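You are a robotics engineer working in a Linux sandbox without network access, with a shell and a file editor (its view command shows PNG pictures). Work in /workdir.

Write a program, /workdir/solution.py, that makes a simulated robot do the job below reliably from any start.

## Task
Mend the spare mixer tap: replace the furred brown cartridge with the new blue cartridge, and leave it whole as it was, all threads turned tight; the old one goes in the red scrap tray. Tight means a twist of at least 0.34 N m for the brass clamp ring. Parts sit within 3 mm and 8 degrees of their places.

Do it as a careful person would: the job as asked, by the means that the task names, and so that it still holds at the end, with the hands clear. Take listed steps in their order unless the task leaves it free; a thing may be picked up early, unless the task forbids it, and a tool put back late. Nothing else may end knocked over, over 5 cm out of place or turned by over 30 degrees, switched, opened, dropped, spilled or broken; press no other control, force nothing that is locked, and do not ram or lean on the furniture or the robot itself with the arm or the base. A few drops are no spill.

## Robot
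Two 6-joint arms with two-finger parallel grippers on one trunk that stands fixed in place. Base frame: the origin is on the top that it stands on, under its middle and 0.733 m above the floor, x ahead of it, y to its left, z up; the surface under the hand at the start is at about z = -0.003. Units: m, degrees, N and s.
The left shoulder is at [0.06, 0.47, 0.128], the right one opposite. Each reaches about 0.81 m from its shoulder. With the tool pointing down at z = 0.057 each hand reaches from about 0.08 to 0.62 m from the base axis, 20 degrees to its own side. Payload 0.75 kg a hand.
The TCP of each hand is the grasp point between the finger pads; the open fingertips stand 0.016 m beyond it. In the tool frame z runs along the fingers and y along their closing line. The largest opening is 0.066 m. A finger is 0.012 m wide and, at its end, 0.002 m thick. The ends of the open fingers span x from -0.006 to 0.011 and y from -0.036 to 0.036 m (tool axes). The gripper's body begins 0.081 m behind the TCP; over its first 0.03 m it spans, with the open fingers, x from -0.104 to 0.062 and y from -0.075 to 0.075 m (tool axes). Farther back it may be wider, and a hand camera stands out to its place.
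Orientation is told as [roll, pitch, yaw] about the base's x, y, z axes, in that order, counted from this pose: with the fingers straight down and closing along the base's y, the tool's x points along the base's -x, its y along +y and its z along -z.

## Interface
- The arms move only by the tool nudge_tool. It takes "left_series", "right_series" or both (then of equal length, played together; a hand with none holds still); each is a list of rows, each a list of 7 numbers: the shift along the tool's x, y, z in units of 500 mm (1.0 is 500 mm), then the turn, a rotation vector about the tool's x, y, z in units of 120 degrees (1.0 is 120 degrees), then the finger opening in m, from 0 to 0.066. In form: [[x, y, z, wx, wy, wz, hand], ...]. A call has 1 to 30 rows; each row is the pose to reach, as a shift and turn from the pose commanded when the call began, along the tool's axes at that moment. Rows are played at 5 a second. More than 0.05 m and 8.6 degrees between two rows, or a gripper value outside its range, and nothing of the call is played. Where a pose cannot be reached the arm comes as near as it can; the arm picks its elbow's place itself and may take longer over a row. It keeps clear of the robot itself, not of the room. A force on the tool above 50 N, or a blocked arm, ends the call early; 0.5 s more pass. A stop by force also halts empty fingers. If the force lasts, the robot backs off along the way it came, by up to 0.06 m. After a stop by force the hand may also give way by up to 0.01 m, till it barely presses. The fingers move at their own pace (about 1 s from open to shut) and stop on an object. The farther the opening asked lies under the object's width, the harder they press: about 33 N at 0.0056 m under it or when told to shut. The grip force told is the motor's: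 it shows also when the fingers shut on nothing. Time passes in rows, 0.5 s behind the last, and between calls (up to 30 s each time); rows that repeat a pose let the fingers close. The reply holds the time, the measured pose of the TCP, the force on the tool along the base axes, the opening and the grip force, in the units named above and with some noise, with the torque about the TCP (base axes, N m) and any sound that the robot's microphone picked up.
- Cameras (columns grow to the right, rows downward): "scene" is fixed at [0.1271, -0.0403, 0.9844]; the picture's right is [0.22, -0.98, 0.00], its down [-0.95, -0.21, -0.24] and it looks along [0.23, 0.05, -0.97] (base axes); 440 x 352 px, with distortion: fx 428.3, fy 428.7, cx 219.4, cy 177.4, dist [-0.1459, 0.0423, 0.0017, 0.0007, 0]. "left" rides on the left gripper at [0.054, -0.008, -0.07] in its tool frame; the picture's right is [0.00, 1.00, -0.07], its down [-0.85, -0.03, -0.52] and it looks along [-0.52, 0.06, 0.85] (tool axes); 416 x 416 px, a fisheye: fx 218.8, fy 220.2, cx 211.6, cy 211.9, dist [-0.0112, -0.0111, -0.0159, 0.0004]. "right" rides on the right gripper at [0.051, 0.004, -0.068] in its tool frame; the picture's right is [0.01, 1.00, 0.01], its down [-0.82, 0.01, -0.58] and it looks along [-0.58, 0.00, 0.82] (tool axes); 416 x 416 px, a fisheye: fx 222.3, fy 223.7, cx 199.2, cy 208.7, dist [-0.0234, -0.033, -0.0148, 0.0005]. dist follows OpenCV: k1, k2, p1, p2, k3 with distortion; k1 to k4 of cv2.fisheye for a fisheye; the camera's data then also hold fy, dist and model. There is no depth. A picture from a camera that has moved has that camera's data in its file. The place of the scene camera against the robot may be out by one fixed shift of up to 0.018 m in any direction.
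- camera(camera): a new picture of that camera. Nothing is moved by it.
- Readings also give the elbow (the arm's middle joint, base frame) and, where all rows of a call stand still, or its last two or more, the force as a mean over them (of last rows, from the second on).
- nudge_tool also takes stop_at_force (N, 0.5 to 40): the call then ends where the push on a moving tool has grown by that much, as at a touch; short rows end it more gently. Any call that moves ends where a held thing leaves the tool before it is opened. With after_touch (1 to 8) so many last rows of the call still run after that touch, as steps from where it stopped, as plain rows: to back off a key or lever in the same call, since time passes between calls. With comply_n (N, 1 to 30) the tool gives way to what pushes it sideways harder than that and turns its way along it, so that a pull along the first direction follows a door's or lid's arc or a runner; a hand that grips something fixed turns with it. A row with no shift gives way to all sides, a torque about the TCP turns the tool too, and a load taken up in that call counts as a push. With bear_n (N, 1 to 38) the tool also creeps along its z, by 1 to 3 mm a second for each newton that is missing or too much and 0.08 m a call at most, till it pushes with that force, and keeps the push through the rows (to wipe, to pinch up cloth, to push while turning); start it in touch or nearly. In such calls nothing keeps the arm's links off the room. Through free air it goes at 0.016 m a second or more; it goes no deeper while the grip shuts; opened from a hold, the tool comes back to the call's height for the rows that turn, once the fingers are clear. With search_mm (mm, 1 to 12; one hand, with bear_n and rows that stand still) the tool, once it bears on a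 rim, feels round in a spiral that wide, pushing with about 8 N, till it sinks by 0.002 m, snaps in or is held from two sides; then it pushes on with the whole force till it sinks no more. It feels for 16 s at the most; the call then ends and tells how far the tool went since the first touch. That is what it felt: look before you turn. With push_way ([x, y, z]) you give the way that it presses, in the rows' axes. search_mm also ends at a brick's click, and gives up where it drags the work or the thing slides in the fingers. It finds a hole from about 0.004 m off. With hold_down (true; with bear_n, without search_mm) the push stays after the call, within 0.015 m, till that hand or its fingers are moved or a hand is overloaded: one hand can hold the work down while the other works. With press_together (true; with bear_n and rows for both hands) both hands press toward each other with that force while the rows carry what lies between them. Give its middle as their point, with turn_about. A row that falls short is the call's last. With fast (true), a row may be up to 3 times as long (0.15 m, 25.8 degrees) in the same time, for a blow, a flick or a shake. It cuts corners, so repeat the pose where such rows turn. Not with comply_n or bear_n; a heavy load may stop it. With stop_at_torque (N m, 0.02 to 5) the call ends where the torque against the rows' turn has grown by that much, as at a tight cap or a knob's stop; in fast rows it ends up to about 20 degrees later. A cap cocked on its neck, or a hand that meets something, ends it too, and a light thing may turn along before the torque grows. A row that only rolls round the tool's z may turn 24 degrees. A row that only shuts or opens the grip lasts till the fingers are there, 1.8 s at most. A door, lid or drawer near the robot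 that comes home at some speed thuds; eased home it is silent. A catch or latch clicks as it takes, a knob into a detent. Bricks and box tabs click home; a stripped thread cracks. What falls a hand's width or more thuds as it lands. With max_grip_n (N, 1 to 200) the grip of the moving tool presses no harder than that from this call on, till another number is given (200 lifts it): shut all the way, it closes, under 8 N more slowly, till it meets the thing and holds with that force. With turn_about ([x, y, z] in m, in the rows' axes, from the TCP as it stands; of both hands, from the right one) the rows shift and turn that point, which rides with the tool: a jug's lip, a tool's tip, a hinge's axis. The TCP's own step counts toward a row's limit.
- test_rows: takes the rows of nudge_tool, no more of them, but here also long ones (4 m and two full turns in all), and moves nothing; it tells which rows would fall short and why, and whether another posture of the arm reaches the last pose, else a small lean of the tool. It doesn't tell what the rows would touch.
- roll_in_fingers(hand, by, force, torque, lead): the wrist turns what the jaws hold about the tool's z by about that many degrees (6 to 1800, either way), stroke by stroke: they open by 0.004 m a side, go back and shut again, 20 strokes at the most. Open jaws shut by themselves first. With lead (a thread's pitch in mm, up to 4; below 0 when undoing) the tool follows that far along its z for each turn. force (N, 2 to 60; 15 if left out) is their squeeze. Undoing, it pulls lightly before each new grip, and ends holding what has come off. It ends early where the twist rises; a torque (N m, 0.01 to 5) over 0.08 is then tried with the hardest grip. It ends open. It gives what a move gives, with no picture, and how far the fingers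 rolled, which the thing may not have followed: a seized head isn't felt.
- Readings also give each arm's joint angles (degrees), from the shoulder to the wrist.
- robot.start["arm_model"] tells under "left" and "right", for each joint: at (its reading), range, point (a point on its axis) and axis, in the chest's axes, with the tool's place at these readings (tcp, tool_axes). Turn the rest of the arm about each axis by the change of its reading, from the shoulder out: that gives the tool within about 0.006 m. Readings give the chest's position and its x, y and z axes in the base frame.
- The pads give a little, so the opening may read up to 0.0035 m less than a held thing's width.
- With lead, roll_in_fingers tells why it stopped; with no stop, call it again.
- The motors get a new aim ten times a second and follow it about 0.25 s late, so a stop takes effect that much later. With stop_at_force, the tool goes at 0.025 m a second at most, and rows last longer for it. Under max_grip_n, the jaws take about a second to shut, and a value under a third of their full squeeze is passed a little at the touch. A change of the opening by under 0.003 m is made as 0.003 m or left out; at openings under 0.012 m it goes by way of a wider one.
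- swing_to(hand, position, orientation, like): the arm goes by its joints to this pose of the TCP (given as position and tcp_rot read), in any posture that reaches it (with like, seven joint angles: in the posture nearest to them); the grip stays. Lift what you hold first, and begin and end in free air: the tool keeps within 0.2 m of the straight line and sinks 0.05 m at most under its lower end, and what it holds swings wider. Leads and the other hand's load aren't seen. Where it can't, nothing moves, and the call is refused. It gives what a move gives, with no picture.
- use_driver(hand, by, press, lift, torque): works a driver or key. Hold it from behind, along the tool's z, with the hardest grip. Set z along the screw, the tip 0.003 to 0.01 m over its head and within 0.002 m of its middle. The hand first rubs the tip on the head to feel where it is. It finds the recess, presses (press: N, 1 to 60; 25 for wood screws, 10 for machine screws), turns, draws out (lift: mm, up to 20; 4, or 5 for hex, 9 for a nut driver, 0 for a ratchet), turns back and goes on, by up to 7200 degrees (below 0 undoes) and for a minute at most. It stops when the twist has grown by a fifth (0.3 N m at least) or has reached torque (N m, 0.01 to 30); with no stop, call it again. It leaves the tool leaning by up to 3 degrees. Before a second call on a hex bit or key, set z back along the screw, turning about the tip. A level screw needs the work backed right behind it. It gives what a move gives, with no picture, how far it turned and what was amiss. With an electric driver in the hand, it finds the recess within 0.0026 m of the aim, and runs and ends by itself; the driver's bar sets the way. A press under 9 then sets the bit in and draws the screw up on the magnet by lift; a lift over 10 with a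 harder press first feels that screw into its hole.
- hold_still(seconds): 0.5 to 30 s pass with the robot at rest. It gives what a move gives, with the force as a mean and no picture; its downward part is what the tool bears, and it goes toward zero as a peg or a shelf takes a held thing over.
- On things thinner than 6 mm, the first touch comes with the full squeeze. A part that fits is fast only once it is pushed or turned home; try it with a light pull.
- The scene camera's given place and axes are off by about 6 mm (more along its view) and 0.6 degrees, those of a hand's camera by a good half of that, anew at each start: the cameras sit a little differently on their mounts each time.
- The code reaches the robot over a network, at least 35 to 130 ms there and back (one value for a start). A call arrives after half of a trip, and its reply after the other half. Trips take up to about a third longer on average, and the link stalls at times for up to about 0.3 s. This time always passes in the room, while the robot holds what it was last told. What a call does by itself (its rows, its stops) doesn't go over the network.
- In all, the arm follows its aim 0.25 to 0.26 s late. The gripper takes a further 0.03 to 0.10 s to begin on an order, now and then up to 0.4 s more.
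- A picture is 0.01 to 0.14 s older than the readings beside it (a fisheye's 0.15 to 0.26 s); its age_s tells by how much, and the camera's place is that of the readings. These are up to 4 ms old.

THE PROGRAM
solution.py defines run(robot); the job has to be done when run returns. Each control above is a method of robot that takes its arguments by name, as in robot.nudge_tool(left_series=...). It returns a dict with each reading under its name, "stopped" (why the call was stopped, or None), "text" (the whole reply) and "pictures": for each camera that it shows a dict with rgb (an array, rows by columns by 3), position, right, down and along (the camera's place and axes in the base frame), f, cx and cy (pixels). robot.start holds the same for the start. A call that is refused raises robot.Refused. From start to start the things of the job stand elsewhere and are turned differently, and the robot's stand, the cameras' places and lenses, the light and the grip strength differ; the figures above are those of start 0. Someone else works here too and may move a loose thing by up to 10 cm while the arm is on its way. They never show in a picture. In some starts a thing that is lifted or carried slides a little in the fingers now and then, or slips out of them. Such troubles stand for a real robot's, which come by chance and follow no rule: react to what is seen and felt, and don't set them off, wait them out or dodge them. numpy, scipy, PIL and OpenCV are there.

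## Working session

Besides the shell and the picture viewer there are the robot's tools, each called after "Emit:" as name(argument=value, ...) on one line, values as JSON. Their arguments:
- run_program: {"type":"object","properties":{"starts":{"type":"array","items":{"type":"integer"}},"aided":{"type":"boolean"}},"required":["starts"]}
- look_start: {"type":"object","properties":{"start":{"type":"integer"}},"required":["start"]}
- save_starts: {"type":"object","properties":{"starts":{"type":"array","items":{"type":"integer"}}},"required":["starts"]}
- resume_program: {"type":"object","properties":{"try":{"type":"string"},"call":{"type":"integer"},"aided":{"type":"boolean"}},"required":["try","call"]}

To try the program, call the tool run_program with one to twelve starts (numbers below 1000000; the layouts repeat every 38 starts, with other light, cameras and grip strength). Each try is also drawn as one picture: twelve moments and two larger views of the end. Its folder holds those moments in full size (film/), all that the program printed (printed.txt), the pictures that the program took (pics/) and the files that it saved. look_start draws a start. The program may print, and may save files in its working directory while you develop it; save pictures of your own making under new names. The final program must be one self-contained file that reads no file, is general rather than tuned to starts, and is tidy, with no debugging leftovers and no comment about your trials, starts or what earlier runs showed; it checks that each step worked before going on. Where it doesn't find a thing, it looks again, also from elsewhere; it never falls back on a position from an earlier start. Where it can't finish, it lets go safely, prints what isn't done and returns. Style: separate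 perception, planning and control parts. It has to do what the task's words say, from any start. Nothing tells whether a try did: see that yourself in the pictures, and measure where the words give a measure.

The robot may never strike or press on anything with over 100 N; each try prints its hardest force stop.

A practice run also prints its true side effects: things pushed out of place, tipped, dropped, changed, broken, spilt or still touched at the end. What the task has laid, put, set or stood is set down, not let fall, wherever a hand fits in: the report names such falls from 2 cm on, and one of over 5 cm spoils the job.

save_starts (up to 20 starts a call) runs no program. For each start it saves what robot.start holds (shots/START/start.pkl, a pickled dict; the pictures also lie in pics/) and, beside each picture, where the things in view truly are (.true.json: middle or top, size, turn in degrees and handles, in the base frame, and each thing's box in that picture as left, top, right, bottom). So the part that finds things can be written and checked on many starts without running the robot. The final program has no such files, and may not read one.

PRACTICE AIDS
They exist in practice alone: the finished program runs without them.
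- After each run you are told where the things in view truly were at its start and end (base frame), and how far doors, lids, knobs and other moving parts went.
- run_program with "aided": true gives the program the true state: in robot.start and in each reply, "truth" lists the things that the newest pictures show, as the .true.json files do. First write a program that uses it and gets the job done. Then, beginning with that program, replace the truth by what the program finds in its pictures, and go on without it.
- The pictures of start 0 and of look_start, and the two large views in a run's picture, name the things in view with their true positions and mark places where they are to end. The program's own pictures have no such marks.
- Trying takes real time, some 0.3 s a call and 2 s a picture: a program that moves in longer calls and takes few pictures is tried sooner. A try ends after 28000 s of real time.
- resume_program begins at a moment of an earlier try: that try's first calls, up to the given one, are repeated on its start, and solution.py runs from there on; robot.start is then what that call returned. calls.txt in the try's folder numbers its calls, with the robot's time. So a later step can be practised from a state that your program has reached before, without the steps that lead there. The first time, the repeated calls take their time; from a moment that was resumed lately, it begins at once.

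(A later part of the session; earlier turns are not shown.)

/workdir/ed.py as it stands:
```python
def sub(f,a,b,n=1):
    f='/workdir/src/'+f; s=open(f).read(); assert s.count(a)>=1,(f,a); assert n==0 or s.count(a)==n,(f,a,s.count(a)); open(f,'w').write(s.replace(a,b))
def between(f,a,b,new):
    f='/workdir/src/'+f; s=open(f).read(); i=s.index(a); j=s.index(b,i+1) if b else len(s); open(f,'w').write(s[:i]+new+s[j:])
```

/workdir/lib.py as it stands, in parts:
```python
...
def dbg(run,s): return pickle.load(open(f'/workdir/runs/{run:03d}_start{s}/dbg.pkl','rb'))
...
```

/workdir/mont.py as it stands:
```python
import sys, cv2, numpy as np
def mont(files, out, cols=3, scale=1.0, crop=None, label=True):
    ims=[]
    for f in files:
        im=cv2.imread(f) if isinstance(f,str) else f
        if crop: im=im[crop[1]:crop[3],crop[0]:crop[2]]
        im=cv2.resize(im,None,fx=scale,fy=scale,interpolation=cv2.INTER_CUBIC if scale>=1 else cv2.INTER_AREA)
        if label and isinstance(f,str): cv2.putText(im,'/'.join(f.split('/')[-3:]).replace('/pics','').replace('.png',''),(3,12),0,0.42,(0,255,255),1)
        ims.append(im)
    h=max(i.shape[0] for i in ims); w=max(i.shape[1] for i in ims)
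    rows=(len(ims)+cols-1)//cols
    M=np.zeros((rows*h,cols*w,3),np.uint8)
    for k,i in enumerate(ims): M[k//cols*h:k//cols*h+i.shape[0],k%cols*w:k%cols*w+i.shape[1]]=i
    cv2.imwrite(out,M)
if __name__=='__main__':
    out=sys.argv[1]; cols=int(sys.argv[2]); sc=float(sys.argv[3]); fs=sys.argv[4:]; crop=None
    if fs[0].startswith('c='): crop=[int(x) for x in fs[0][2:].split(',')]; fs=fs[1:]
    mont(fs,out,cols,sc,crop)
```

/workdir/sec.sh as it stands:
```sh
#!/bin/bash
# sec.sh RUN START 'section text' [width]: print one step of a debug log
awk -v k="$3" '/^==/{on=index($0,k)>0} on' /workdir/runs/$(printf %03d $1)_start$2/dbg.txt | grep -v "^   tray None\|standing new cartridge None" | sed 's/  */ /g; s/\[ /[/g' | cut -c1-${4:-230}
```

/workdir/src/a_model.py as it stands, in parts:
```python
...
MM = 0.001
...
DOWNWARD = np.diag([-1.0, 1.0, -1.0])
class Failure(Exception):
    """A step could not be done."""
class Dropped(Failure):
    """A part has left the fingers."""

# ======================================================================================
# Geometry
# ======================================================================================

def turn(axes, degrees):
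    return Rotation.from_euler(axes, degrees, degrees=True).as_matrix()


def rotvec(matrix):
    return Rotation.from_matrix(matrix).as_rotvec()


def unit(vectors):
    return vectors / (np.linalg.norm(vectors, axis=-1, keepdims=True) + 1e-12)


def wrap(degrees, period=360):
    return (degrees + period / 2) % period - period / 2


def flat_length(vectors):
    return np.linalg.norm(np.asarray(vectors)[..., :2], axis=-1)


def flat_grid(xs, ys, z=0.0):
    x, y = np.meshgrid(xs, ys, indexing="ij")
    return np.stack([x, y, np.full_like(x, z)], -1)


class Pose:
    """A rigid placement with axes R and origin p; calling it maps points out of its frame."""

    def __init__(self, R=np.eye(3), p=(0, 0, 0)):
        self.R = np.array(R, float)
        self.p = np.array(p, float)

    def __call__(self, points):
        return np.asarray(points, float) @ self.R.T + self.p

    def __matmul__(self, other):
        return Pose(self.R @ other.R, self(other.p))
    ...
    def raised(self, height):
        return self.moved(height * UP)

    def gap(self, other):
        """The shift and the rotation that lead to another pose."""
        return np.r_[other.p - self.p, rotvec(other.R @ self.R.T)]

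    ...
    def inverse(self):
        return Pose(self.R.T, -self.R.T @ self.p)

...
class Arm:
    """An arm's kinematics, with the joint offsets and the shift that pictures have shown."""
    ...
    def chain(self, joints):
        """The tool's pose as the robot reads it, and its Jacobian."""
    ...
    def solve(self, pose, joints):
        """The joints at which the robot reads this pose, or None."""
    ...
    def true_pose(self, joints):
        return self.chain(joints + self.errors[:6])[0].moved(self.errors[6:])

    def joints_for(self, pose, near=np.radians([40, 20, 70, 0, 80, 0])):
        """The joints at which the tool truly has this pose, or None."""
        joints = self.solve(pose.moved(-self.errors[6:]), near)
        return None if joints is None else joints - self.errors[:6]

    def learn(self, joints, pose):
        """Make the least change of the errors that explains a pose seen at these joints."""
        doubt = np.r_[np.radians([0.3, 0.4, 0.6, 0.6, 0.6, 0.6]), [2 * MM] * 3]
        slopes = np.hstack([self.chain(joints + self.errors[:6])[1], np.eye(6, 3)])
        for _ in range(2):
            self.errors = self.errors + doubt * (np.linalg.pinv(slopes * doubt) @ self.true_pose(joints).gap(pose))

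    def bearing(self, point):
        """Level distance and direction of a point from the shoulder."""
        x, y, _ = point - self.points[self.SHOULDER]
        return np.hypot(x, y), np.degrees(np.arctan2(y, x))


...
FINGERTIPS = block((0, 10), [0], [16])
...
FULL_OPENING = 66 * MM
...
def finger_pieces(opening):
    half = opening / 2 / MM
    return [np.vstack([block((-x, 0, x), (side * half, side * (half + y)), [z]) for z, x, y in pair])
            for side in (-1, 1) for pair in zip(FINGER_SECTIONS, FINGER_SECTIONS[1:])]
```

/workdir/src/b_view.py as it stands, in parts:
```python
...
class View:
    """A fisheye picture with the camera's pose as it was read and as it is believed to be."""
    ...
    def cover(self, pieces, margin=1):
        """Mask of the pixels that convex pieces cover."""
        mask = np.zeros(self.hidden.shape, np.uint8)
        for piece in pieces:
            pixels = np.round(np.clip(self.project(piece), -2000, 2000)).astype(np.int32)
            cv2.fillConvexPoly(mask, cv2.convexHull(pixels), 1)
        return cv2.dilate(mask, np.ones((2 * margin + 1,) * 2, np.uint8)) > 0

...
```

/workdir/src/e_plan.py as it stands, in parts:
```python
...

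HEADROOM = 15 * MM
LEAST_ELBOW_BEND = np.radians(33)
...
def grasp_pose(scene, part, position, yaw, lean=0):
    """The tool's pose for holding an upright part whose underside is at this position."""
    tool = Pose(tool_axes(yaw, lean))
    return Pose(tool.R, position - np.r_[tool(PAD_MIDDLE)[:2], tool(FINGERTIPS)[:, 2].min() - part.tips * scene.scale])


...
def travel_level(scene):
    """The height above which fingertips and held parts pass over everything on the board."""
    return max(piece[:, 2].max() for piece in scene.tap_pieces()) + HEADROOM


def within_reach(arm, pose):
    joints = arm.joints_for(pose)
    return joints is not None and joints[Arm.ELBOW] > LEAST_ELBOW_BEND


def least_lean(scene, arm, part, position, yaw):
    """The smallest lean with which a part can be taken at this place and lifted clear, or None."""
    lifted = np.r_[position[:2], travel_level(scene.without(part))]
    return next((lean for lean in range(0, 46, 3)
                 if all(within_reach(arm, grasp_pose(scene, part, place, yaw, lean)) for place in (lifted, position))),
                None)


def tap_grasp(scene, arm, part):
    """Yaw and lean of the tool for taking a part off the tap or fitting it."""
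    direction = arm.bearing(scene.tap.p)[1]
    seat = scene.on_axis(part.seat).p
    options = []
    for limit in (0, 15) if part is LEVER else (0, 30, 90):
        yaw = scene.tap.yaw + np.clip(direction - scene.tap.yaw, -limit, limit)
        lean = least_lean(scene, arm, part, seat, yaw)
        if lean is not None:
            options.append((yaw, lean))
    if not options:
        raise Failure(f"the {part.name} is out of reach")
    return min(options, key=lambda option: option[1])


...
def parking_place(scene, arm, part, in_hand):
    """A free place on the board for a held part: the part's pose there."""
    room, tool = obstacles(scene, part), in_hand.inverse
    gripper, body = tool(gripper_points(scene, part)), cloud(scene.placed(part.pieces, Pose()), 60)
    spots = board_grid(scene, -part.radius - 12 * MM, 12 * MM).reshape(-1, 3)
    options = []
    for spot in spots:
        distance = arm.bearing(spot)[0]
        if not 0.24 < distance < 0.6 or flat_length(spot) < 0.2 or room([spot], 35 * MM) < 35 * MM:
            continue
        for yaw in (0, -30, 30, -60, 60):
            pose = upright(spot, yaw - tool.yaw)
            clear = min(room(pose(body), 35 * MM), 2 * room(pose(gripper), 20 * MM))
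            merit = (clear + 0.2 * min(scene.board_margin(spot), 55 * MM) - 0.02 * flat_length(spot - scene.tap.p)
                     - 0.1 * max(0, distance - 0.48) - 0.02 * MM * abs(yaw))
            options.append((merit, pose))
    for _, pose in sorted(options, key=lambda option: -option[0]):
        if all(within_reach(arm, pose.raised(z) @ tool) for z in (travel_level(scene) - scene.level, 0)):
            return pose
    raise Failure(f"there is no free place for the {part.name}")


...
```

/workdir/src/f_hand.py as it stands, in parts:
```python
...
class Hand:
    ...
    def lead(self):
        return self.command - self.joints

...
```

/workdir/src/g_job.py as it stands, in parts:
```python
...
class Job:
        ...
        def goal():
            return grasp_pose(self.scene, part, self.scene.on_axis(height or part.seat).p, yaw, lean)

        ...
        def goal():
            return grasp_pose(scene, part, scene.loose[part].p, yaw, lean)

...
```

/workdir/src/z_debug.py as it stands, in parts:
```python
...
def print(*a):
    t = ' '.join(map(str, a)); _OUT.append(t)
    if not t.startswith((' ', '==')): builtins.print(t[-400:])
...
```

```bash
cd /workdir && python - <<'E'
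from lib import *
d=dbg(26,24)
for c in d['calls']:
    if 463<=c['n']<=473: print(c['n'],c['side'][0],c['p']/MM,np.degrees(c['q']),np.degrees(c['c']-c['q']),c['F'],c['w'])
for i in (38,39,40,41,46):
    e=d['log'][i]
    print(i,e['call'])
    for n,t in e['truth'].items(): print('   ',n,t['centre'],t['yaw'],t.get('tilt'))
E
sed -n 466,474p runs/026_start24/calls.txt | cut -c1-300; tail -5 runs/026_start24/printed.txt | cut -c1-300
```

```text
463 l [395.4   19.97 167.51] [52.32 38.45 43.02  2.51 90.15 27.51] [ 0.08 -0.73 -1.21  0.04  0.43 -0.1 ] [-14.0, 19.3, -10.0] 0.0484
464 l [395.11  19.95 176.18] [52.33 38.94 40.47  2.55 92.23 27.31] [ 0.08 -0.5  -0.94  0.    0.2  -0.04] [-16.0, 21.8, -10.5] 0.0484
465 l [395.29  19.72 181.4 ] [52.36 39.51 38.42  2.46 93.76 27.4 ] [ 0.05 -0.23 -1.41  0.09  0.63 -0.27] [-16.6, 23.7, -12.2] 0.0484
466 l [395.35  19.5  184.15] [52.34 40.21 36.58  2.51 95.13 27.17] [ 0.06 -0.24 -1.42  0.05  0.68 -0.18] [-18.0, 23.4, -11.8] 0.0484
467 l [395.34  19.4  184.35] [52.35 40.26 36.45  2.51 95.21 27.18] [ 0.05 -0.3  -1.28  0.06  0.6  -0.19] [-18.1, 23.5, -11.8] 0.0484
469 l [313.83 248.53 177.62] [ 42.56  -7.52 108.13  -0.64  74.15  48.22] [-0.05 -1.98  0.15 -0.14 -0.21  0.35] [9.3, -9.3, 1.5] 0.0484
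470 l [313.63 248.73 177.53] [ 42.56  -7.57 108.2   -0.64  74.12  48.22] [-0.05 -1.93  0.08 -0.14 -0.19  0.35] [11.0, -10.0, 1.5] 0.0484
472 l [314.67 247.49  62.33] [ 41.51  -0.14 123.62  -0.03  49.03  49.62] [-0.1  -0.37  0.21  0.11 -0.38  0.09] [0.5, -0.5, 6.4] 0.0484
473 l [314.64 247.48  62.01] [ 41.48  -0.15 123.71   0.04  48.88  49.64] [-0.07 -0.37  0.12  0.03 -0.23  0.07] [1.3, -0.9, 6.1] 0.0484
38 430
    new blue cartridge [0.367, 0.198, 0.039] -64.0 0
    brass clamp ring [0.395, 0.018, 0.11] 20.0 0
    chrome cover [0.446, 0.18, 0.022] -30.0 0
    tap lever [0.275, 0.15, 0.019] -73.0 0
    furred brown cartridge [0.395, 0.017, 0.114] -88.0 0
    spare mixer tap [0.363, 0.017, 0.051] -88.0 0
    mixer work board [0.363, 0.017, -0.002] -88.0 0
    mixer tap leaflet [0.645, 0.081, 0.116] -91.0 0
    red scrap tray [0.445, -0.213, 0.013] 77.0 0
39 468
    new blue cartridge [0.367, 0.198, 0.039] -64.0 0
    brass clamp ring [0.395, 0.017, 0.177] 18.0 1
    chrome cover [0.446, 0.18, 0.022] -30.0 0
    tap lever [0.275, 0.15, 0.019] -73.0 0
    furred brown cartridge [0.395, 0.018, 0.114] -88.0 0
    spare mixer tap [0.363, 0.017, 0.051] -88.0 0
    mixer work board [0.363, 0.017, -0.002] -88.0 0
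    mixer tap leaflet [0.645, 0.081, 0.116] -91.0 0
    red scrap tray [0.445, -0.213, 0.013] 77.0 0
40 471
    new blue cartridge [0.351, 0.232, 0.038] -78.0 0
    brass clamp ring [0.311, 0.246, 0.17] 47.0 1
    chrome cover [0.446, 0.18, 0.021] -30.0 0
    tap lever [0.249, 0.187, 0.019] -55.0 0
    furred brown cartridge [0.357, 0.126, 0.115] -66.0 6
    spare mixer tap [0.329, 0.111, 0.051] -66.0 0
    mixer work board [0.363, 0.017, -0.002] -88.0 0
    red scrap tray [0.445, -0.213, 0.013] 77.0 0
466 499.4 s swing_to
467 500.5 s hold_still
468 500.5 s camera
469 507.1 s nudge_tool
470 508.2 s hold_still
471 508.3 s camera
472 511.1 s nudge_tool
473 512.3 s hold_still
474 512.4 s camera
  File "solution.py", line 998, in move
    raise Failure(f"a place is out of the {self.side} arm's reach")
<run_path>.Failure: a place is out of the right arm's reach

END calls 529 pics 47 t 572.1Traceback (most recent call last):
  File "<stdin>", line 8, in <module>
KeyError: 'yaw'
```

View /workdir/runs/026_start24/film.png

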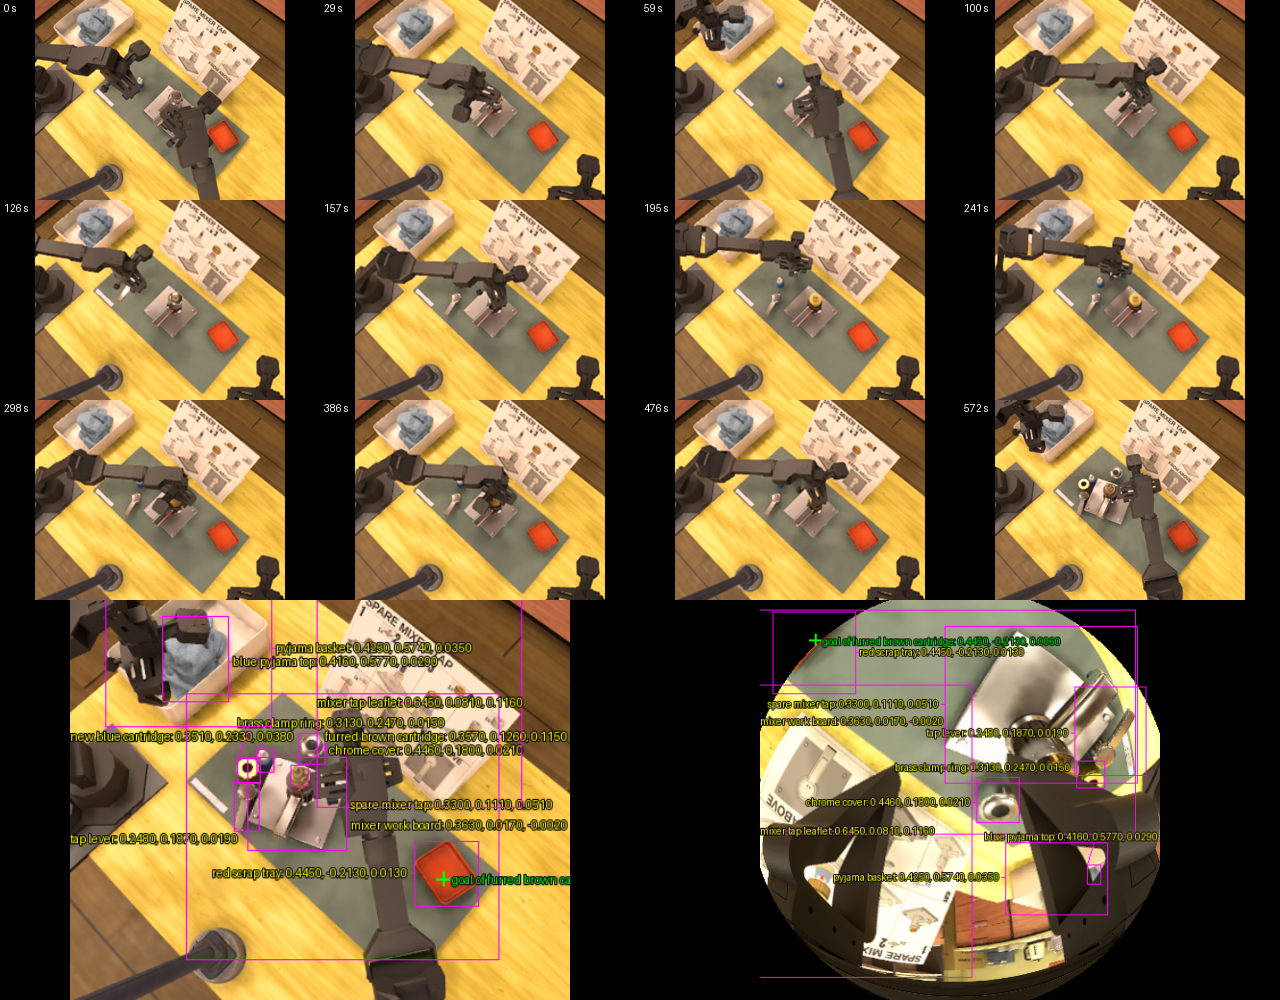

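```bash
cd /workdir && cat > t10.py <<'E'
from lib import *
for s in (0,24,30):
    d=dbg(26,s)
    for side in ('left','right'):
        arm=Arm(d['start'],side); C=[c for c in d['calls'] if c['side']==side]
        tau=np.array([arm.chain(c['q'])[1].T@np.r_[c['F'],c['T']] for c in C]); lead=np.array([c['c']-c['q'] for c in C])
        lev=np.array([arm.chain(c['q'])[1][2] for c in C])
        out=[]
        for j in range(6):
            A=np.stack([lead[:,j],np.ones(len(C))],1)
            r=least_squares(lambda x:A@x+tau[:,j],[100,0],loss='soft_l1',f_scale=0.1*tau[:,j].std())
            out.append(f'k{r.x[0]:.0f} z{np.degrees(-r.x[1]/r.x[0]):.2f} e{np.degrees(np.median(np.abs(r.fun))/r.x[0]):.2f}')
        print(s,side[0],len(C),' | '.join(out))
        q=np.array([c['q'] for c in C]); dq=np.degrees(np.diff(q,axis=0))
        for j in (1,2,4):
            for sg in (-1,1):
                m=(sg*dq[:,j]>0.25)&(sg*dq[:,j]<3); b=(sg*dq[:,j]>=3)
                f=lambda a: np.percentile(a,[10,50,90]) if len(a) else ''
                print('    j',j,sg,'small',m.sum(),f(np.degrees(lead[1:][m,j])),f(tau[1:][m,j]),'big',b.sum(),f(np.degrees(lead[1:][b,j])),f(tau[1:][b,j]))
E
python t10.py
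```

```text
0 l 565 k50 z0.01 e0.23 | k51 z-1.53 e2.28 | k332 z-0.38 e0.31 | k15 z0.01 e0.35 | k-115 z0.09 e-0.79 | k4 z0.03 e0.38
    j 1 -1 small 31 [-2.83 -2.4  -1.87] [-3.06  0.2   3.65] big 16 [-2.37 -1.73 -1.12] [-1.23 -0.06  3.16]
    j 1 1 small 57 [-0.61 -0.23 -0.07] [-2.46 -1.46  3.  ] big 12 [-0.41 -0.08  0.  ] [-1.7  3.2  3.9]
    j 2 -1 small 106 [-1.28 -0.71 -0.34] [1.73 4.23 6.87] big 17 [-1.53 -0.99 -0.54] [2.47 6.3  7.12]
    j 2 1 small 117 [-0.47  0.06  0.46] [-7.02 -3.86 -2.12] big 15 [-0.36  0.09  0.5 ] [-6.39 -4.   -2.  ]
    j 4 -1 small 142 [-0.64 -0.2   0.24] [-5.27 -1.22  0.76] big 16 [-0.93 -0.34  0.04] [-4.98 -1.51  0.27]
    j 4 1 small 110 [-0.19  0.14  0.59] [-0.01  1.66  4.83] big 18 [0.01 0.23 0.68] [-1.2   1.2   5.47]
0 r 84 k80 z-0.11 e0.20 | k107 z-1.09 e1.22 | k318 z-0.30 e0.26 | k8 z0.24 e0.64 | k-149 z-0.14 e-0.67 | k6 z0.08 e0.32
    j 1 -1 small 13 [-3.22 -2.39 -2.26] [-3.03  4.08  4.6 ] big 6 [-2.74 -1.98 -1.34] [-1.37  0.24  3.04]
    j 1 1 small 16 [-0.72 -0.18 -0.09] [-3.22 -2.8   0.85] big 5 [-0.68 -0.4   0.25] [0.25 3.59 3.95]
    j 2 -1 small 17 [-1.32 -0.89 -0.64] [3.23 5.71 6.47] big 7 [-1.51 -1.05 -0.31] [1.7  5.64 7.45]
    j 2 1 small 15 [-0.74  0.01  0.33] [-7.21 -3.04 -0.15] big 10 [-0.35  0.41  0.62] [-7.48 -4.57 -2.56]
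    j 4 -1 small 26 [-0.56 -0.31  0.02] [-5.94 -0.84  0.22] big 8 [-0.76 -0.19  0.25] [-6.47 -1.8   5.53]
    j 4 1 small 23 [-0.18  0.13  0.33] [0.52 1.03 3.93] big 7 [-0.26  0.19  0.27] [-1.32  0.55  5.61]
24 l 465 k73 z0.01 e0.20 | k42 z-0.95 e2.90 | k269 z-0.34 e0.50 | k11 z-0.04 e0.46 | k-66 z-0.19 e-1.72 | k2 z0.01 e0.56
    j 1 -1 small 34 [-2.86 -2.15 -1.43] [-5.65  0.95  3.6 ] big 18 [-2.79 -2.26 -1.2 ] [-1.25  1.62  3.65]
    j 1 1 small 49 [-0.58 -0.25 -0.07] [-2.2   0.28  3.76] big 10 [-0.44 -0.28  0.08] [-1.62  2.84  3.63]
    j 2 -1 small 110 [-1.08 -0.62 -0.04] [0.69 4.03 6.53] big 18 [-1.63 -0.95 -0.44] [2.   4.2  6.57]
    j 2 1 small 86 [-0.63 -0.08  0.42] [-7.06 -3.85 -1.33] big 21 [-0.15  0.15  0.4 ] [-5.81 -3.64 -1.73]
    j 4 -1 small 114 [-0.66 -0.21  0.23] [-5.13 -2.18  0.73] big 17 [-0.71 -0.38 -0.02] [-4.74 -1.88 -0.19]
    j 4 1 small 114 [-0.28  0.1   0.48] [-0.34  2.08  5.39] big 15 [0.01 0.38 0.8 ] [-0.56 -0.32  5.37]
24 r 17 k59 z-0.06 e0.26 | k-75 z-1.71 e-0.46 | k252 z-0.60 e0.51 | k-11 z-0.37 e-0.56 | k-285 z0.29 e-0.56 | k2 z-0.04 e0.70
    j 1 -1 small 1 [-2.65 -2.65 -2.65] [-0.82 -0.82 -0.82] big 3 [-2.47 -1.45 -1.42] [0.07 0.15 0.54]
    j 1 1 small 3 [-2.23 -1.95 -0.81] [-2.55 -2.14  1.61] big 3 [-0.12  0.05  0.63] [2.42 2.57 2.75]
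    j 2 -1 small 3 [-0.95 -0.34 -0.07] [-1.37  5.88  6.13] big 3 [-2.55 -1.41 -0.99] [4.66 5.4  5.72]
    j 2 1 small 2 [-1.42 -0.72 -0.01] [-5.47 -5.35 -5.23] big 4 [0.02 0.15 0.4 ] [-4.79 -3.79 -2.82]
    j 4 -1 small 2 [-0.46  0.06  0.58] [-5.91 -5.32 -4.72] big 4 [-0.24  0.31  1.08] [-3.04  0.79  4.54]
    j 4 1 small 2 [-0.22 -0.16 -0.1 ] [-2.34  0.76  3.85] big 2 [0.29 0.3  0.32] [-1.82  1.27  4.35]
30 l 15 k79 z0.13 e0.20 | k-107 z-1.98 e-0.38 | k545 z-0.16 e0.28 | k2 z-1.45 e1.84 | k355 z-0.03 e0.62 | k1 z1.21 e0.48
    j 1 -1 small 1 [-2.93 -2.93 -2.93] [-1.08 -1.08 -1.08] big 3 [-2.51 -1.23 -0.94] [-2.2  -0.26 -0.06]
    j 1 1 small 1 [-0.41 -0.41 -0.41] [2.87 2.87 2.87] big 2 [-0.8  -0.58 -0.36] [2.94 3.19 3.45]
    j 2 -1 small 2 [-0.58 -0.49 -0.39] [1.84 3.3  4.77] big 3 [-0.84 -0.64  0.06] [6.   6.56 6.68]
    j 2 1 small 1 [-0.02 -0.02 -0.02] [-6.64 -6.64 -6.64] big 4 [-0.19  0.1   0.48] [-6.78 -4.91 -3.75]
    j 4 -1 small 4 [-0.44 -0.03  0.18] [-5.61 -3.86  2.8 ] big 2 [-0.58 -0.54 -0.5 ] [-4.73 -0.02  4.7 ]
    j 4 1 small 1 [-0.12 -0.12 -0.12] [0.06 0.06 0.06] big 1 [0.37 0.37 0.37] [-2.5 -2.5 -2.5]
30 r 436 k92 z-0.04 e0.12 | k151 z-1.10 e0.25 | k295 z-0.37 e0.19 | k15 z0.06 e0.36 | k7 z-2.41 e2.96 | k3 z0.01 e0.39
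    j 1 -1 small 31 [-2.62 -2.35 -1.75] [2.07 3.37 4.09] big 11 [-2.35 -1.94 -1.67] [-0.33  0.12  3.29]
    j 1 1 small 45 [-0.36 -0.15  0.01] [-2.57 -1.99 -0.93] big 10 [-0.27 -0.09  0.04] [-2.22  1.43  1.84]
    j 2 -1 small 65 [-1.05 -0.81 -0.52] [1.52 2.54 3.63] big 13 [-1.31 -1.05 -0.81] [2.2  4.82 5.42]
    j 2 1 small 92 [-0.19  0.1   0.33] [-2.93 -2.35 -1.82] big 11 [-0.23  0.09  0.28] [-4.6  -3.93 -1.88]
    j 4 -1 small 126 [-0.54 -0.25  0.08] [-0.89 -0.28  0.04] big 9 [-0.39 -0.14  0.28] [-3.1  -0.43  0.72]
    j 4 1 small 80 [-0.03  0.26  0.5 ] [-0.54 -0.16  1.48] big 11 [0.1  0.31 0.57] [-0.55 -0.02  3.3 ]
```

```bash
cd /workdir && cat > t10.py <<'E'
from lib import *
for s in (0,24,30):
    d=dbg(26,s)
    for side in ('left','right'):
        arm=Arm(d['start'],side); C=[c for c in d['calls'] if c['side']==side]
        if len(C)<50: continue
        w=arm.tool.inverse(arm.points[4]); 
        def tq(c):
            P,J=arm.chain(c['q']); return J.T@np.r_[c['F'],np.cross(P(w)-P.p,c['F'])+c['T']]
        tau=np.array([tq(c) for c in C]); lead=np.array([c['c']-c['q'] for c in C])
        out=[]
        for j in range(6):
            A=np.stack([lead[:,j],np.ones(len(C))],1)
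            r=least_squares(lambda x:A@x+tau[:,j],[100,0],loss='soft_l1',f_scale=0.1*tau[:,j].std())
            out.append(f'k{r.x[0]:.0f} z{np.degrees(-r.x[1]/r.x[0]):.2f} e{np.degrees(np.median(np.abs(r.fun))/r.x[0]):.2f}')
        print(s,side[0],len(C),w,' | '.join(out))
        q=np.array([c['q'] for c in C]); dq=np.degrees(np.diff(q,axis=0)); R=np.array([arm.bearing(c['p'])[0] for c in C])[1:]
        for j in (1,2):
          for sg in (-1,1):
            o=[]
            for lo,hi in ((0.2,0.35),(0.35,0.43),(0.43,0.5),(0.5,0.6)):
                m=(sg*dq[:,j]>0.25)&(R>lo)&(R<hi)
                o.append(f'{m.sum()}:{np.percentile(np.degrees(lead[1:][m,j]),[20,50,80]) if m.any() else ""}')
            print('    j',j,sg,*o)
E
python t10.py
```

```text
0 l 565 [-0.  -0.  -0.2] k46 z-0.00 e0.24 | k118 z-1.03 e0.24 | k130 z-0.34 e0.34 | k17 z-0.02 e0.18 | k41 z0.09 e0.35 | k3 z0.03 e0.37
    j 1 -1 5:[-1.24 -1.2  -1.04] 17:[-2.05 -1.97 -1.82] 9:[-2.44 -2.41 -2.23] 16:[-2.83 -2.56 -2.31]
    j 1 1 0: 42:[-0.26 -0.18 -0.1 ] 9:[-0.36 -0.28 -0.1 ] 18:[-0.67 -0.43 -0.08]
    j 2 -1 0: 19:[-0.87 -0.68 -0.62] 7:[-0.82 -0.72 -0.71] 97:[-1.23 -0.73 -0.44]
    j 2 1 5:[-0.48  0.03  0.21] 33:[-0.06  0.1   0.25] 10:[-0.05  0.17  0.41] 84:[-0.37  0.02  0.35]
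0 r 84 [-0.   0.  -0.2] k65 z-0.12 e0.13 | k129 z-1.00 e0.12 | k134 z-0.31 e0.31 | k1 z1.64 e2.31 | k37 z-0.10 e0.25 | k6 z0.08 e0.32
    j 1 -1 3:[-1.69 -1.59 -1.29] 0: 11:[-2.42 -2.31 -2.26] 2:[-2.72 -2.6  -2.47]
    j 1 1 0: 0: 14:[-0.24 -0.17 -0.09] 4:[-0.58 -0.22  0.15]
    j 2 -1 0: 0: 11:[-1.02 -0.89 -0.67] 4:[-1.51 -0.93 -0.38]
    j 2 1 3:[-0.43  0.48  0.51] 0: 11:[0.01 0.28 0.33] 2:[-0.53 -0.29 -0.04]
24 l 465 [-0.   0.  -0.2] k86 z0.02 e0.13 | k118 z-1.07 e0.27 | k77 z-0.38 e0.64 | k18 z-0.01 e0.18 | k33 z0.08 e0.46 | k2 z0.01 e0.56
    j 1 -1 11:[-1.94 -1.76 -1.21] 7:[-2.19 -2.14 -2.03] 10:[-2.66 -2.52 -2.31] 24:[-2.89 -2.36 -1.71]
    j 1 1 18:[-0.25 -0.18 -0.  ] 6:[-0.34 -0.29 -0.19] 17:[-0.44 -0.3  -0.2 ] 18:[-0.72 -0.51 -0.1 ]
    j 2 -1 11:[-1.   -0.9  -0.64] 4:[-0.75 -0.61 -0.53] 19:[-1.04 -0.9  -0.63] 94:[-0.93 -0.55 -0.13]
    j 2 1 11:[0.02 0.13 0.16] 9:[-0.01  0.07  0.15] 13:[-0.05  0.14  0.26] 74:[-0.49 -0.14  0.2 ]
30 r 436 [-0.   0.  -0.2] k84 z-0.04 e0.13 | k142 z-0.91 e0.15 | k218 z-0.31 e0.15 | k11 z0.08 e0.30 | k49 z0.07 e0.21 | k3 z0.01 e0.40
    j 1 -1 13:[-1.92 -1.73 -1.63] 0: 29:[-2.53 -2.38 -2.24] 0:
    j 1 1 18:[-0.15 -0.09  0.01] 0: 37:[-0.27 -0.19 -0.06] 0:
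    j 2 -1 8:[-0.93 -0.84 -0.79] 0: 70:[-1.02 -0.86 -0.63] 0:
    j 2 1 18:[0.04 0.15 0.28] 0: 85:[-0.11  0.09  0.24] 0:
```

```bash
cd /workdir && ./sec.sh 26 30 'old cartridge' 330 | head -14;  python - <<'E'
from lib import *
d=dbg(26,30)
C=[c for c in d['calls'] if c['held']=='old cartridge']
for c in C[:16]: print(c['n'],c['side'][0],c['p']/MM,np.degrees(c['q']),np.degrees(c['c']-c['q']),c['F'],c['w'])
print()
d=dbg(26,0)
C=[c for c in d['calls'] if c['held']=='old cartridge']
for c in C[:12]: print(c['n'],c['side'][0],c['p']/MM,np.degrees(c['q']),np.degrees(c['c']-c['q']),c['F'],c['w'])
E
```

```text
== put the old cartridge in the tray (call 419, t 438.3, cpu 15)
 look#39 c425 r d[0.2 -0.6 1.2][-0.1 0.1 -0.1] tap[-0.1 0.1]0.0 [133 43]/[134 43] 
 slide c430 True n3 r0.44 to 141 slack[-2. -0.2] dev2.0: 149.5/-0.4 143.7/-0.3 141.5/-0.4 F[-4.4, -5.2, 0.0]
 look#40 c432 r d[0.3 -0. -0.1][-0.1 0.1 -0. ] tap[0.2 0. ]-0.1 [127 42]/[129 42] 
 slide c443 True n11 r0.44 to 93 slack[-2. -0.2] dev0.8: 138.3/-0.3 133.9/-0.2 128.9/-0.2 124.4/-0.3 119.2/-0.2 114.3/-0.0 109.6/-0.1 104.7/-0.2 100.6/-0.2 95.2/-0.4 92.5/-0.3 F[3.2, 3.2, 5.2]
 look#41 c445 r d[-0.1 0.2 -0.1][0.1 0. -0. ] tap[0.2 0. ]0.1 [104 20]/[104 20] 
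 grip old cartridge True w29.5 ratio 0.949 [1.1 -0. 38.8] TRUE [-0.5 0.4 70. ] y-0 t0
 slide c463 False n15 r0.45 to 83 slack[-2. -0.2] dev3.0: 70.0/-1.8 70.2/-1.9 70.1/-2.1 70.2/-2.3 71.0/-2.5 71.0/-2.6 72.7/-2.7 74.1/-2.9 75.1/-3.2 75.2/-3.5 75.5/-3.8 75.5/-4.1 75.7/-4.3 75.7/-4.6 F[-3.9, -7.1, -30.7]
Stopped because the old cartridge is stuck. Not done: put the old cartridge in the tray, put in the new cartridge, turn the new cartridge onto its key, put on the clamp ring, tighten the clamp ring, put on the cover, put on the lever, take the hands away.
 look#42 c467 r d[-0.7 0.5 -0.5][-0.2 -0.1 -0. ] tap[-0.6 -0.4]0.1 held 0.50 d[-0.5 -0.2 0.7] [117 49]/[117 51] | [103.3 -57.6 149.9] y44.0 t1.2 TRUE [101.1 -57.9 151.1] y43 t0
 standing new cartridge [32.9 239.6 -0.3] y-47.7 t0.2 TRUE [34.5 238.9 -0.5] y176 t0 0.44
 look#43 c470 r d[0. 0.2 -1.4][-0. -0. 0.1] tap[0.1 0.1]-0.1 held 0.46 d[0.3 0. -0.4] [46 12]/[69 12] | [102.8 -55.3 28.5] y43.8 t0.3 TRUE [100.6 -56. 29.4] y43 t1
 slide c483 False n13 r0.46 to -14 slack[-2. -0.2] dev0.7: 25.8/-0.4 23.0/-0.3 20.4/-0.2 17.8/-0.2 14.3/-0.1 11.8/-0.0 6.4/-0.4 5.1/-0.3 2.7/-0.3 0.4/-0.2 -1.0/-0.1 -1.1/0.2 -1.2/0.5 F[1.7, 3.0, 19.9]
 slide c493 True n8 r0.46 to 65 slack[-2.4 -0.2] dev1.9: 22.9/-2.1 25.1/-2.6 32.0/-2.7 39.5/-2.4 46.1/-2.3 52.1/-2.4 59.5/-2.4 65.1/-2.4 F[-0.7, -1.3, -9.8]
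449 r [ 345.56 -128.2   112.55] [49.3  18.45 87.21  2.78 74.16 64.34] [-0.09 -1.7  -0.72 -0.23  0.67 -0.08] [-0.7, -0.7, -6.5] 0.0295
450 r [ 345.46 -128.2   112.56] [49.31 18.44 87.22  2.78 74.16 64.35] [-0.1  -1.79 -1.07 -0.23  1.11 -0.09] [-3.9, -3.4, -10.8] 0.0295
451 r [ 344.91 -130.33  112.76] [49.22 18.47 87.14  2.7  74.84 64.39] [-0.02 -1.92 -1.33 -0.15  0.87 -0.14] [-10.3, -12.0, -17.9] 0.0295
452 r [ 344.73 -131.06  112.65] [49.18 18.64 86.9   2.71 75.35 64.35] [ 0.07 -2.13 -1.52 -0.13  0.63 -0.08] [-11.5, -14.7, -20.1] 0.0295
453 r [ 344.74 -130.96  112.76] [49.22 18.77 86.69  2.62 75.62 64.42] [ 0.09 -2.3  -1.71 -0.02  0.5  -0.12] [-12.9, -15.3, -20.8] 0.0295
454 r [ 344.15 -130.77  113.56] [49.32 18.89 86.34  2.57 76.16 64.34] [ 0.05 -2.52 -1.7   0.07  0.02 -0.03] [-15.2, -17.4, -22.8] 0.0295
455 r [ 344.45 -130.86  113.57] [49.32 18.89 86.35  2.48 76.12 64.36] [ 0.06 -2.64 -1.99  0.23 -0.01 -0.03] [-9.9, -13.0, -19.3] 0.0295
456 r [ 344.65 -130.36  115.37] [49.32 18.83 86.08  2.52 76.35 64.37] [ 0.07 -2.72 -1.99  0.27 -0.3  -0.01] [-6.1, -8.7, -20.0] 0.0295
457 r [ 345.64 -129.25  116.77] [49.32 18.9  85.7   2.51 76.45 64.28] [ 0.08 -2.94 -1.84  0.35 -0.43  0.1 ] [-15.3, -19.9, -27.7] 0.0295
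458 r [ 346.13 -128.44  117.87] [49.34 18.87 85.52  2.5  76.43 64.31] [ 0.08 -3.17 -1.75  0.43 -0.44  0.12] [-14.8, -17.7, -28.0] 0.0295
459 r [ 346.13 -128.34  117.97] [49.35 18.88 85.48  2.5  76.45 64.32] [ 0.07 -3.47 -1.75  0.51 -0.44  0.15] [-12.7, -15.8, -29.1] 0.0295
460 r [ 346.13 -128.24  118.27] [49.36 18.88 85.42  2.5  76.51 64.34] [ 0.07 -3.77 -1.71  0.59 -0.47  0.17] [-7.4, -10.5, -25.3] 0.0295
461 r [ 346.13 -128.24  118.27] [49.36 18.88 85.42  2.5  76.51 64.34] [ 0.06 -4.08 -1.73  0.67 -0.45  0.2 ] [-7.1, -11.2, -29.6] 0.0295
462 r [ 346.21 -128.48  118.42] [49.17 18.82 85.49  2.87 76.46 64.26] [ 0.25 -4.32 -1.82  0.38 -0.37  0.3 ] [-5.6, -9.8, -30.9] 0.0295
463 r [ 346.21 -128.37  118.42] [49.18 18.83 85.47  2.87 76.46 64.27] [ 0.3  -4.61 -1.85  0.34 -0.32  0.34] [-3.9, -7.1, -30.7] 0.0295
464 r [ 344.1  -128.12  192.1 ] [49.32 16.87 74.22  3.07 90.03 64.77] [ 0.01 -1.91 -1.69  0.01  0.82 -0.13] [-1.1, -1.1, -9.6] 0.0295

505 r [380.42  43.9  121.18] [61.11 44.45 42.84 -7.79 76.57 22.38] [-0.02 -2.31 -0.69  0.01 -0.03  0.01] [-7.6, -14.8, -9.5] 0.0292
506 r [380.12  43.91 124.08] [61.16 44.35 42.48 -7.85 76.95 22.48] [-0.06 -2.14 -0.95  0.09  0.13 -0.14] [-8.3, -15.2, -10.9] 0.0292
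507 r [380.43  43.93 128.57] [61.11 44.35 41.65 -7.76 77.64 22.3 ] [-0.01 -2.   -0.86  0.04  0.06 -0.09] [-8.0, -15.1, -10.8] 0.0292
508 r [380.32  43.64 130.88] [61.12 44.31 41.28 -7.78 78.06 22.35] [-0.   -1.79 -1.3   0.07  0.34 -0.23] [-8.1, -15.6, -10.1] 0.0292
509 r [380.33  43.95 133.47] [61.15 44.37 40.69 -7.81 78.5  22.32] [-0.01 -1.66 -1.36  0.12  0.42 -0.3 ] [-7.8, -15.0, -9.3] 0.0292
510 r [380.64  43.79 142.86] [61.13 44.18 39.32 -7.82 79.63 22.1 ] [ 0.01 -1.18 -1.66  0.19  0.66 -0.31] [-10.1, -17.1, -8.8] 0.0292
511 r [379.96  44.05 157.95] [61.09 44.19 36.46 -7.47 81.9  21.46] [ 0.06 -0.58 -0.95 -0.1   0.13  0.09] [-15.2, -27.2, -9.3] 0.0292
512 r [379.86  44.06 158.45] [61.1  44.21 36.34 -7.47 82.01 21.45] [ 0.05 -0.59 -0.83 -0.1   0.02  0.09] [-10.9, -19.4, -5.8] 0.0292
514 r [ 427.79 -166.59  148.1 ] [40.32 12.15 91.24 -0.64 57.32 -2.42] [-0.17 -2.68  0.57 -0.05 -0.68 -0.2 ] [14.5, 13.6, 0.7] 0.0292
515 r [ 427.59 -166.79  147.9 ] [40.32 12.1  91.34 -0.64 57.26 -2.43] [-0.17 -2.63  0.47 -0.05 -0.62 -0.2 ] [14.0, 13.9, 2.2] 0.0292
517 r [ 424.39 -164.13  103.5 ] [ 40.18  12.6  100.89  -0.4   43.78  -3.38] [-0.24 -0.17  0.52  0.28 -0.74 -0.39] [3.1, 2.6, 6.5] 0.0292
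518 r [ 424.39 -164.03  103.1 ] [ 40.19  12.65 100.92  -0.41  43.72  -3.37] [-0.26 -0.21  0.5   0.29 -0.68 -0.41] [2.1, 2.2, 7.4] 0.0292
```

```bash
cd /workdir && cp -r src src_v1 && python - <<'E'
from ed import *
sub('a_model.py','''    def learn(self, joints, pose):''','''    def hinged(self, joints, goal, point):
        """Joints with the same elbow bend that bring a point of the tool to its place at the goal.

        The tool takes the goal's axes too, but for a tilt about the shoulder's axis.
        """
        for _ in range(5):
            tool, jacobian = self.chain(joints + self.errors[:6])
            jacobian[:3] += np.cross(jacobian[3:].T, tool.R @ point).T
            jacobian[:, self.ELBOW] = np.r_[0, 0, 0, jacobian[3:, self.SHOULDER]]
            step = np.linalg.solve(jacobian, np.r_[goal(point) - tool(point) - self.errors[6:], tool.gap(goal)[3:]])
            step[self.ELBOW] = 0
            joints = joints + step
        return joints

    def learn(self, joints, pose):''')
open('src/f_hand.py','w').write('''

# ======================================================================================
# Control
# ======================================================================================

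TOUCH = 4.5       # N beyond friction that count as a contact


class Hand:
    """Moves one arm and its gripper.

    The joints are springs with friction: each stands still while its command leads its reading
    by an angle within its slack. Fine moves up and down are made by the shoulder with the elbow
    at rest, so they run true, and the shoulder's lead beyond its slack gauges the force.
    """
    SLACK = np.radians([[-0.25, -0.2, -0.8, -0.2, -0.15, -0.25], [0.15, 0.2, 0.05, 0.2, 0.25, 0.25]])
    SHOULDER_SAG = np.radians([4.5, 1.0])                   # per metre of reach
    SHOULDER_STIFFNESS = 260                                # N m per radian
    STEERING = np.radians([0.55, 0, 0, 0.9, 0.8, 1.0])      # the most lead that steering builds up

    def __init__(self, robot, side):
        self.robot, self.side, self.arm = robot, side, Arm(robot.start, side)
        self.outward = 1 if side == "left" else -1
        self.extra_slack = np.zeros(2)
        self.held = self.in_hand = self.sound = None
        self.read(robot.start)
        self.command, self.opening = self.joints, FULL_OPENING
        self.mount = self.pose.inverse @ View(robot.start["pictures"][side]).read

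    @property
    def pose(self):
        return self.arm.true_pose(self.joints)

    @property
    def part_pose(self):
        return self.pose @ self.in_hand

    @property
    def tip(self):
        """The point of the tool that is steered: a held part's underside, else the fingers' end."""
        return self.in_hand.p if self.held else FINGERTIPS.mean(0)

    @property
    def lead(self):
        return self.command - self.joints

    def height_above(self, goal):
        return self.pose(self.tip)[2] - goal(self.tip)[2]

    def slack(self, joints):
        """Each joint's lead when it turns backward (first row) and forward, which lowers the hand."""
        slack, reach = self.SLACK.copy(), self.arm.bearing(self.arm.true_pose(joints).p)[0]
        slack[:, Arm.SHOULDER] += self.extra_slack - self.SHOULDER_SAG * min(reach, 0.56)
        return slack

    # ---- Calls to the robot

    def read(self, reply):
        tool = Pose(turn("xyz", reply[f"{self.side}_tcp_rot"]) @ DOWNWARD, reply[f"{self.side}_position"])
        rounded = np.radians(reply[f"{self.side}_joint angles"])[Arm.JOINTS]
        joints = self.arm.solve(tool, rounded)
        self.joints = rounded if joints is None else joints
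        self.width = reply[f"{self.side}_gripper_width"]
        self.twist = abs(reply[f"{self.side}_ft_torque"][2])
        self.stopped = reply["stopped"]
        if self.stopped:
            self.command = self.joints
        for self.sound in re.findall("snap|pop", str(reply.get("heard"))):
            pass
        if self.held and self.width < 1.1 * self.held.radius:
            part, self.held = self.held, None
            raise Dropped(f"the {part.name} slipped out of the fingers")

    def picture(self):
        self.read(self.robot.hold_still(seconds=0.5))
        view = View(self.robot.camera(camera=self.side)["pictures"][self.side])
        view.pose = self.pose @ self.mount
        view.hidden |= view.cover([self.pose(piece) for piece in finger_pieces(self.width + 2 * MM)], 0)
        return view

    def aim(self, lead):
        """Command the joints to these angles ahead of their readings."""
        self.command = self.joints + lead
        pose = self.arm.chain(self.command)[0]
        self.read(self.robot.swing_to(
            hand=self.side, position=pose.p.tolist(), like=np.insert(np.degrees(self.command), 2, 0).tolist(),
            orientation=Rotation.from_matrix(pose.R @ DOWNWARD).as_euler("xyz", degrees=True).tolist()))
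        if self.stopped:
            raise Failure(f"the {self.side} arm was stopped")

    def play(self, commands, **options):
        """Run through joint commands, five a second; tells whether that went without a stop."""
        for first in range(0, len(commands), 30):
            origin, batch = self.arm.chain(self.command)[0].inverse, commands[first:first + 30]
            steps = [origin @ self.arm.chain(joints)[0] for joints in batch]
            rows = [np.r_[step.p / 0.5, np.degrees(rotvec(step.R)) / 120, self.opening].tolist() for step in steps]
            self.command = batch[-1]
            self.read(self.robot.nudge_tool(**{f"{self.side}_series": rows}, **options))
            if self.stopped:
                return False
        return True

    # ---- Moves through free air

    def over(self, goal, height):
        """The pose from which the shoulder alone lowers the tool by this much onto the goal."""
        joints = self.arm.joints_for(goal)
        if joints is None:
            raise Failure(f"a place is out of the {self.side} arm's reach")
        return self.arm.true_pose(self.arm.hinged(joints, goal.raised(height), self.tip))

    def move(self, goal):
        """Go to a pose along a straight line, to within some millimetres."""
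        start, end = self.pose, self.arm.joints_for(goal)
        if end is None:
            raise Failure(f"a place is out of the {self.side} arm's reach")
        travel = goal.p - start.p
        count = int(max(np.linalg.norm(travel) / (25 * MM), np.degrees(np.abs(end - self.joints).sum()) / 7)) + 1
        last, lead, commands = self.joints, self.slack(self.joints).mean(0), []
        for share in np.arange(1, count + 1) / count:
            between = self.joints + share * (end - self.joints)
            joints = self.arm.joints_for(Pose(self.arm.true_pose(between).R, start.p + share * travel), between)
            joints = between if joints is None else joints
            backward, forward = self.slack(joints)
            moves = np.abs(joints - last) > 0.1 * (forward - backward)
            lead = np.where(moves, np.where(joints > last, forward, backward), lead)
            last = np.where(moves, joints, last)
            commands.append(last + lead)
        if not self.play(commands + commands[-1:]):
            raise Failure(f"the {self.side} arm was stopped")

    # ---- Fine moves

    def relax(self):
        self.aim(self.slack(self.joints).mean(0))

    def steered(self, error):
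        """Leads that work off a joint error sideways and leave the shoulder and the elbow at ease."""
        limit = self.STEERING + np.abs(error)
        return np.where(self.STEERING > 0, np.clip(self.lead + 0.7 * error, -limit, limit),
                        self.slack(self.joints).mean(0))

    def settle(self, goal, tolerance):
        """Work the tip sideways till it is this nearly in line with its place at the goal."""
        for _ in range(15):
            error = self.arm.hinged(self.joints, goal.raised(self.height_above(goal)), self.tip) - self.joints
            if flat_length(goal(self.tip) - self.pose(self.tip)) < tolerance and np.abs(error).max() < np.radians(0.8):
                return
            self.aim(self.steered(error))

    def slide(self, goal, step, force=TOUCH, until=lambda: False):
        """Go straight up or down in steps; tells whether that ended before this force was met."""
        down = int(self.height_above(goal) > 0)
        way, excess, drift = 2 * down - 1, -np.radians(0.2), [self.extra_slack[down]] * 2
        for _ in range(90):
            left = way * self.height_above(goal)
            if left < 0.7 * MM or until():
                return True
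            advance = np.clip(left, 1.5 * MM, step)
            error = self.arm.hinged(self.joints, goal.raised(way * (left - advance)), self.tip) - self.joints
            levers = -self.arm.chain(self.joints)[1][2]
            lead = self.steered(error)
            lead[Arm.SHOULDER] = self.slack(self.joints)[down, Arm.SHOULDER] + way * excess + error[Arm.SHOULDER]
            lead[Arm.ELBOW] += way * max(excess, 0) * levers[Arm.ELBOW] / levers[Arm.SHOULDER]
            self.aim(lead)
            excess = way * (self.lead - self.slack(self.joints)[down])[Arm.SHOULDER]
            if left - way * self.height_above(goal) > 0.6 * advance and excess < np.radians(0.7):
                drift.append(np.clip(self.extra_slack[down] + way * excess, *np.radians([-0.7, 0.7])))
                excess -= way * (np.median(drift[-7:]) - self.extra_slack[down])
                self.extra_slack[down] = np.median(drift[-7:])
            elif self.SHOULDER_STIFFNESS * excess / max(levers[Arm.SHOULDER], 0.45) > force:
                break
        return False

    def press(self, force, until=lambda: False):
        return self.slide(self.pose.raised(-25 * MM), 2 * MM, force, until)

    def roll(self, degrees, pace=20, **options):
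        """Turn the wrist alone, anticlockwise from above, by `pace` degrees a row."""
        way = -np.sign(self.arm.axes[Arm.ROLL] @ self.arm.tool.R[:, 2]) * np.eye(6)[Arm.ROLL]
        angles = np.linspace(0, np.radians(degrees), int(np.ceil(abs(degrees) / pace)) + 1)[1:]
        return self.play([self.command + angle * way for angle in angles], **options)

    # ---- The fingers

    def set_fingers(self, opening):
        self.held = None
        self.relax()
        self.opening = opening
        self.play([self.command])

    def grip(self, part, pose, scale):
        """Shut the fingers on a part that has this pose; tells whether they found it."""
        self.set_fingers(0.0)
        if abs(self.width + MM - 2 * part.radius * scale) > 4 * MM:
            return False
        in_hand = self.pose.inverse @ pose
        self.held, self.in_hand = part, Pose(in_hand.R, in_hand.p * [1, 0, 1])
        return True
''')
sub('f_hand.py','''        for self.sound in re.findall("snap|pop", str(reply.get("heard"))):
            pass
''','''        self.sound = [self.sound, *re.findall("snap|pop", str(reply.get("heard")))][-1]
''')
sub('e_plan.py','HEADROOM = 15 * MM','HEADROOM = 28 * MM')
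between('e_plan.py','def least_lean','def tap_grasp','''def least_lean(scene, arm, part, position, yaw):
    """The smallest lean with which a part can be taken at this place, or None."""
    leans = range(0, 46, 3)
    return next((lean for lean in leans if within_reach(arm, grasp_pose(scene, part, position, yaw, lean))), None)


''')
sub('e_plan.py','''        if all(within_reach(arm, pose.raised(z) @ tool) for z in (travel_level(scene) - scene.level, 0)):''','''        if within_reach(arm, pose @ tool):''')
E
grep -n "heard" runs/026_start0/dbg.txt | head; grep '!!' runs/026_start0/dbg.txt | head
```

```text
      !! call 67 t=124.0 pop 
      !! call 160 t=214.0 pop 
```

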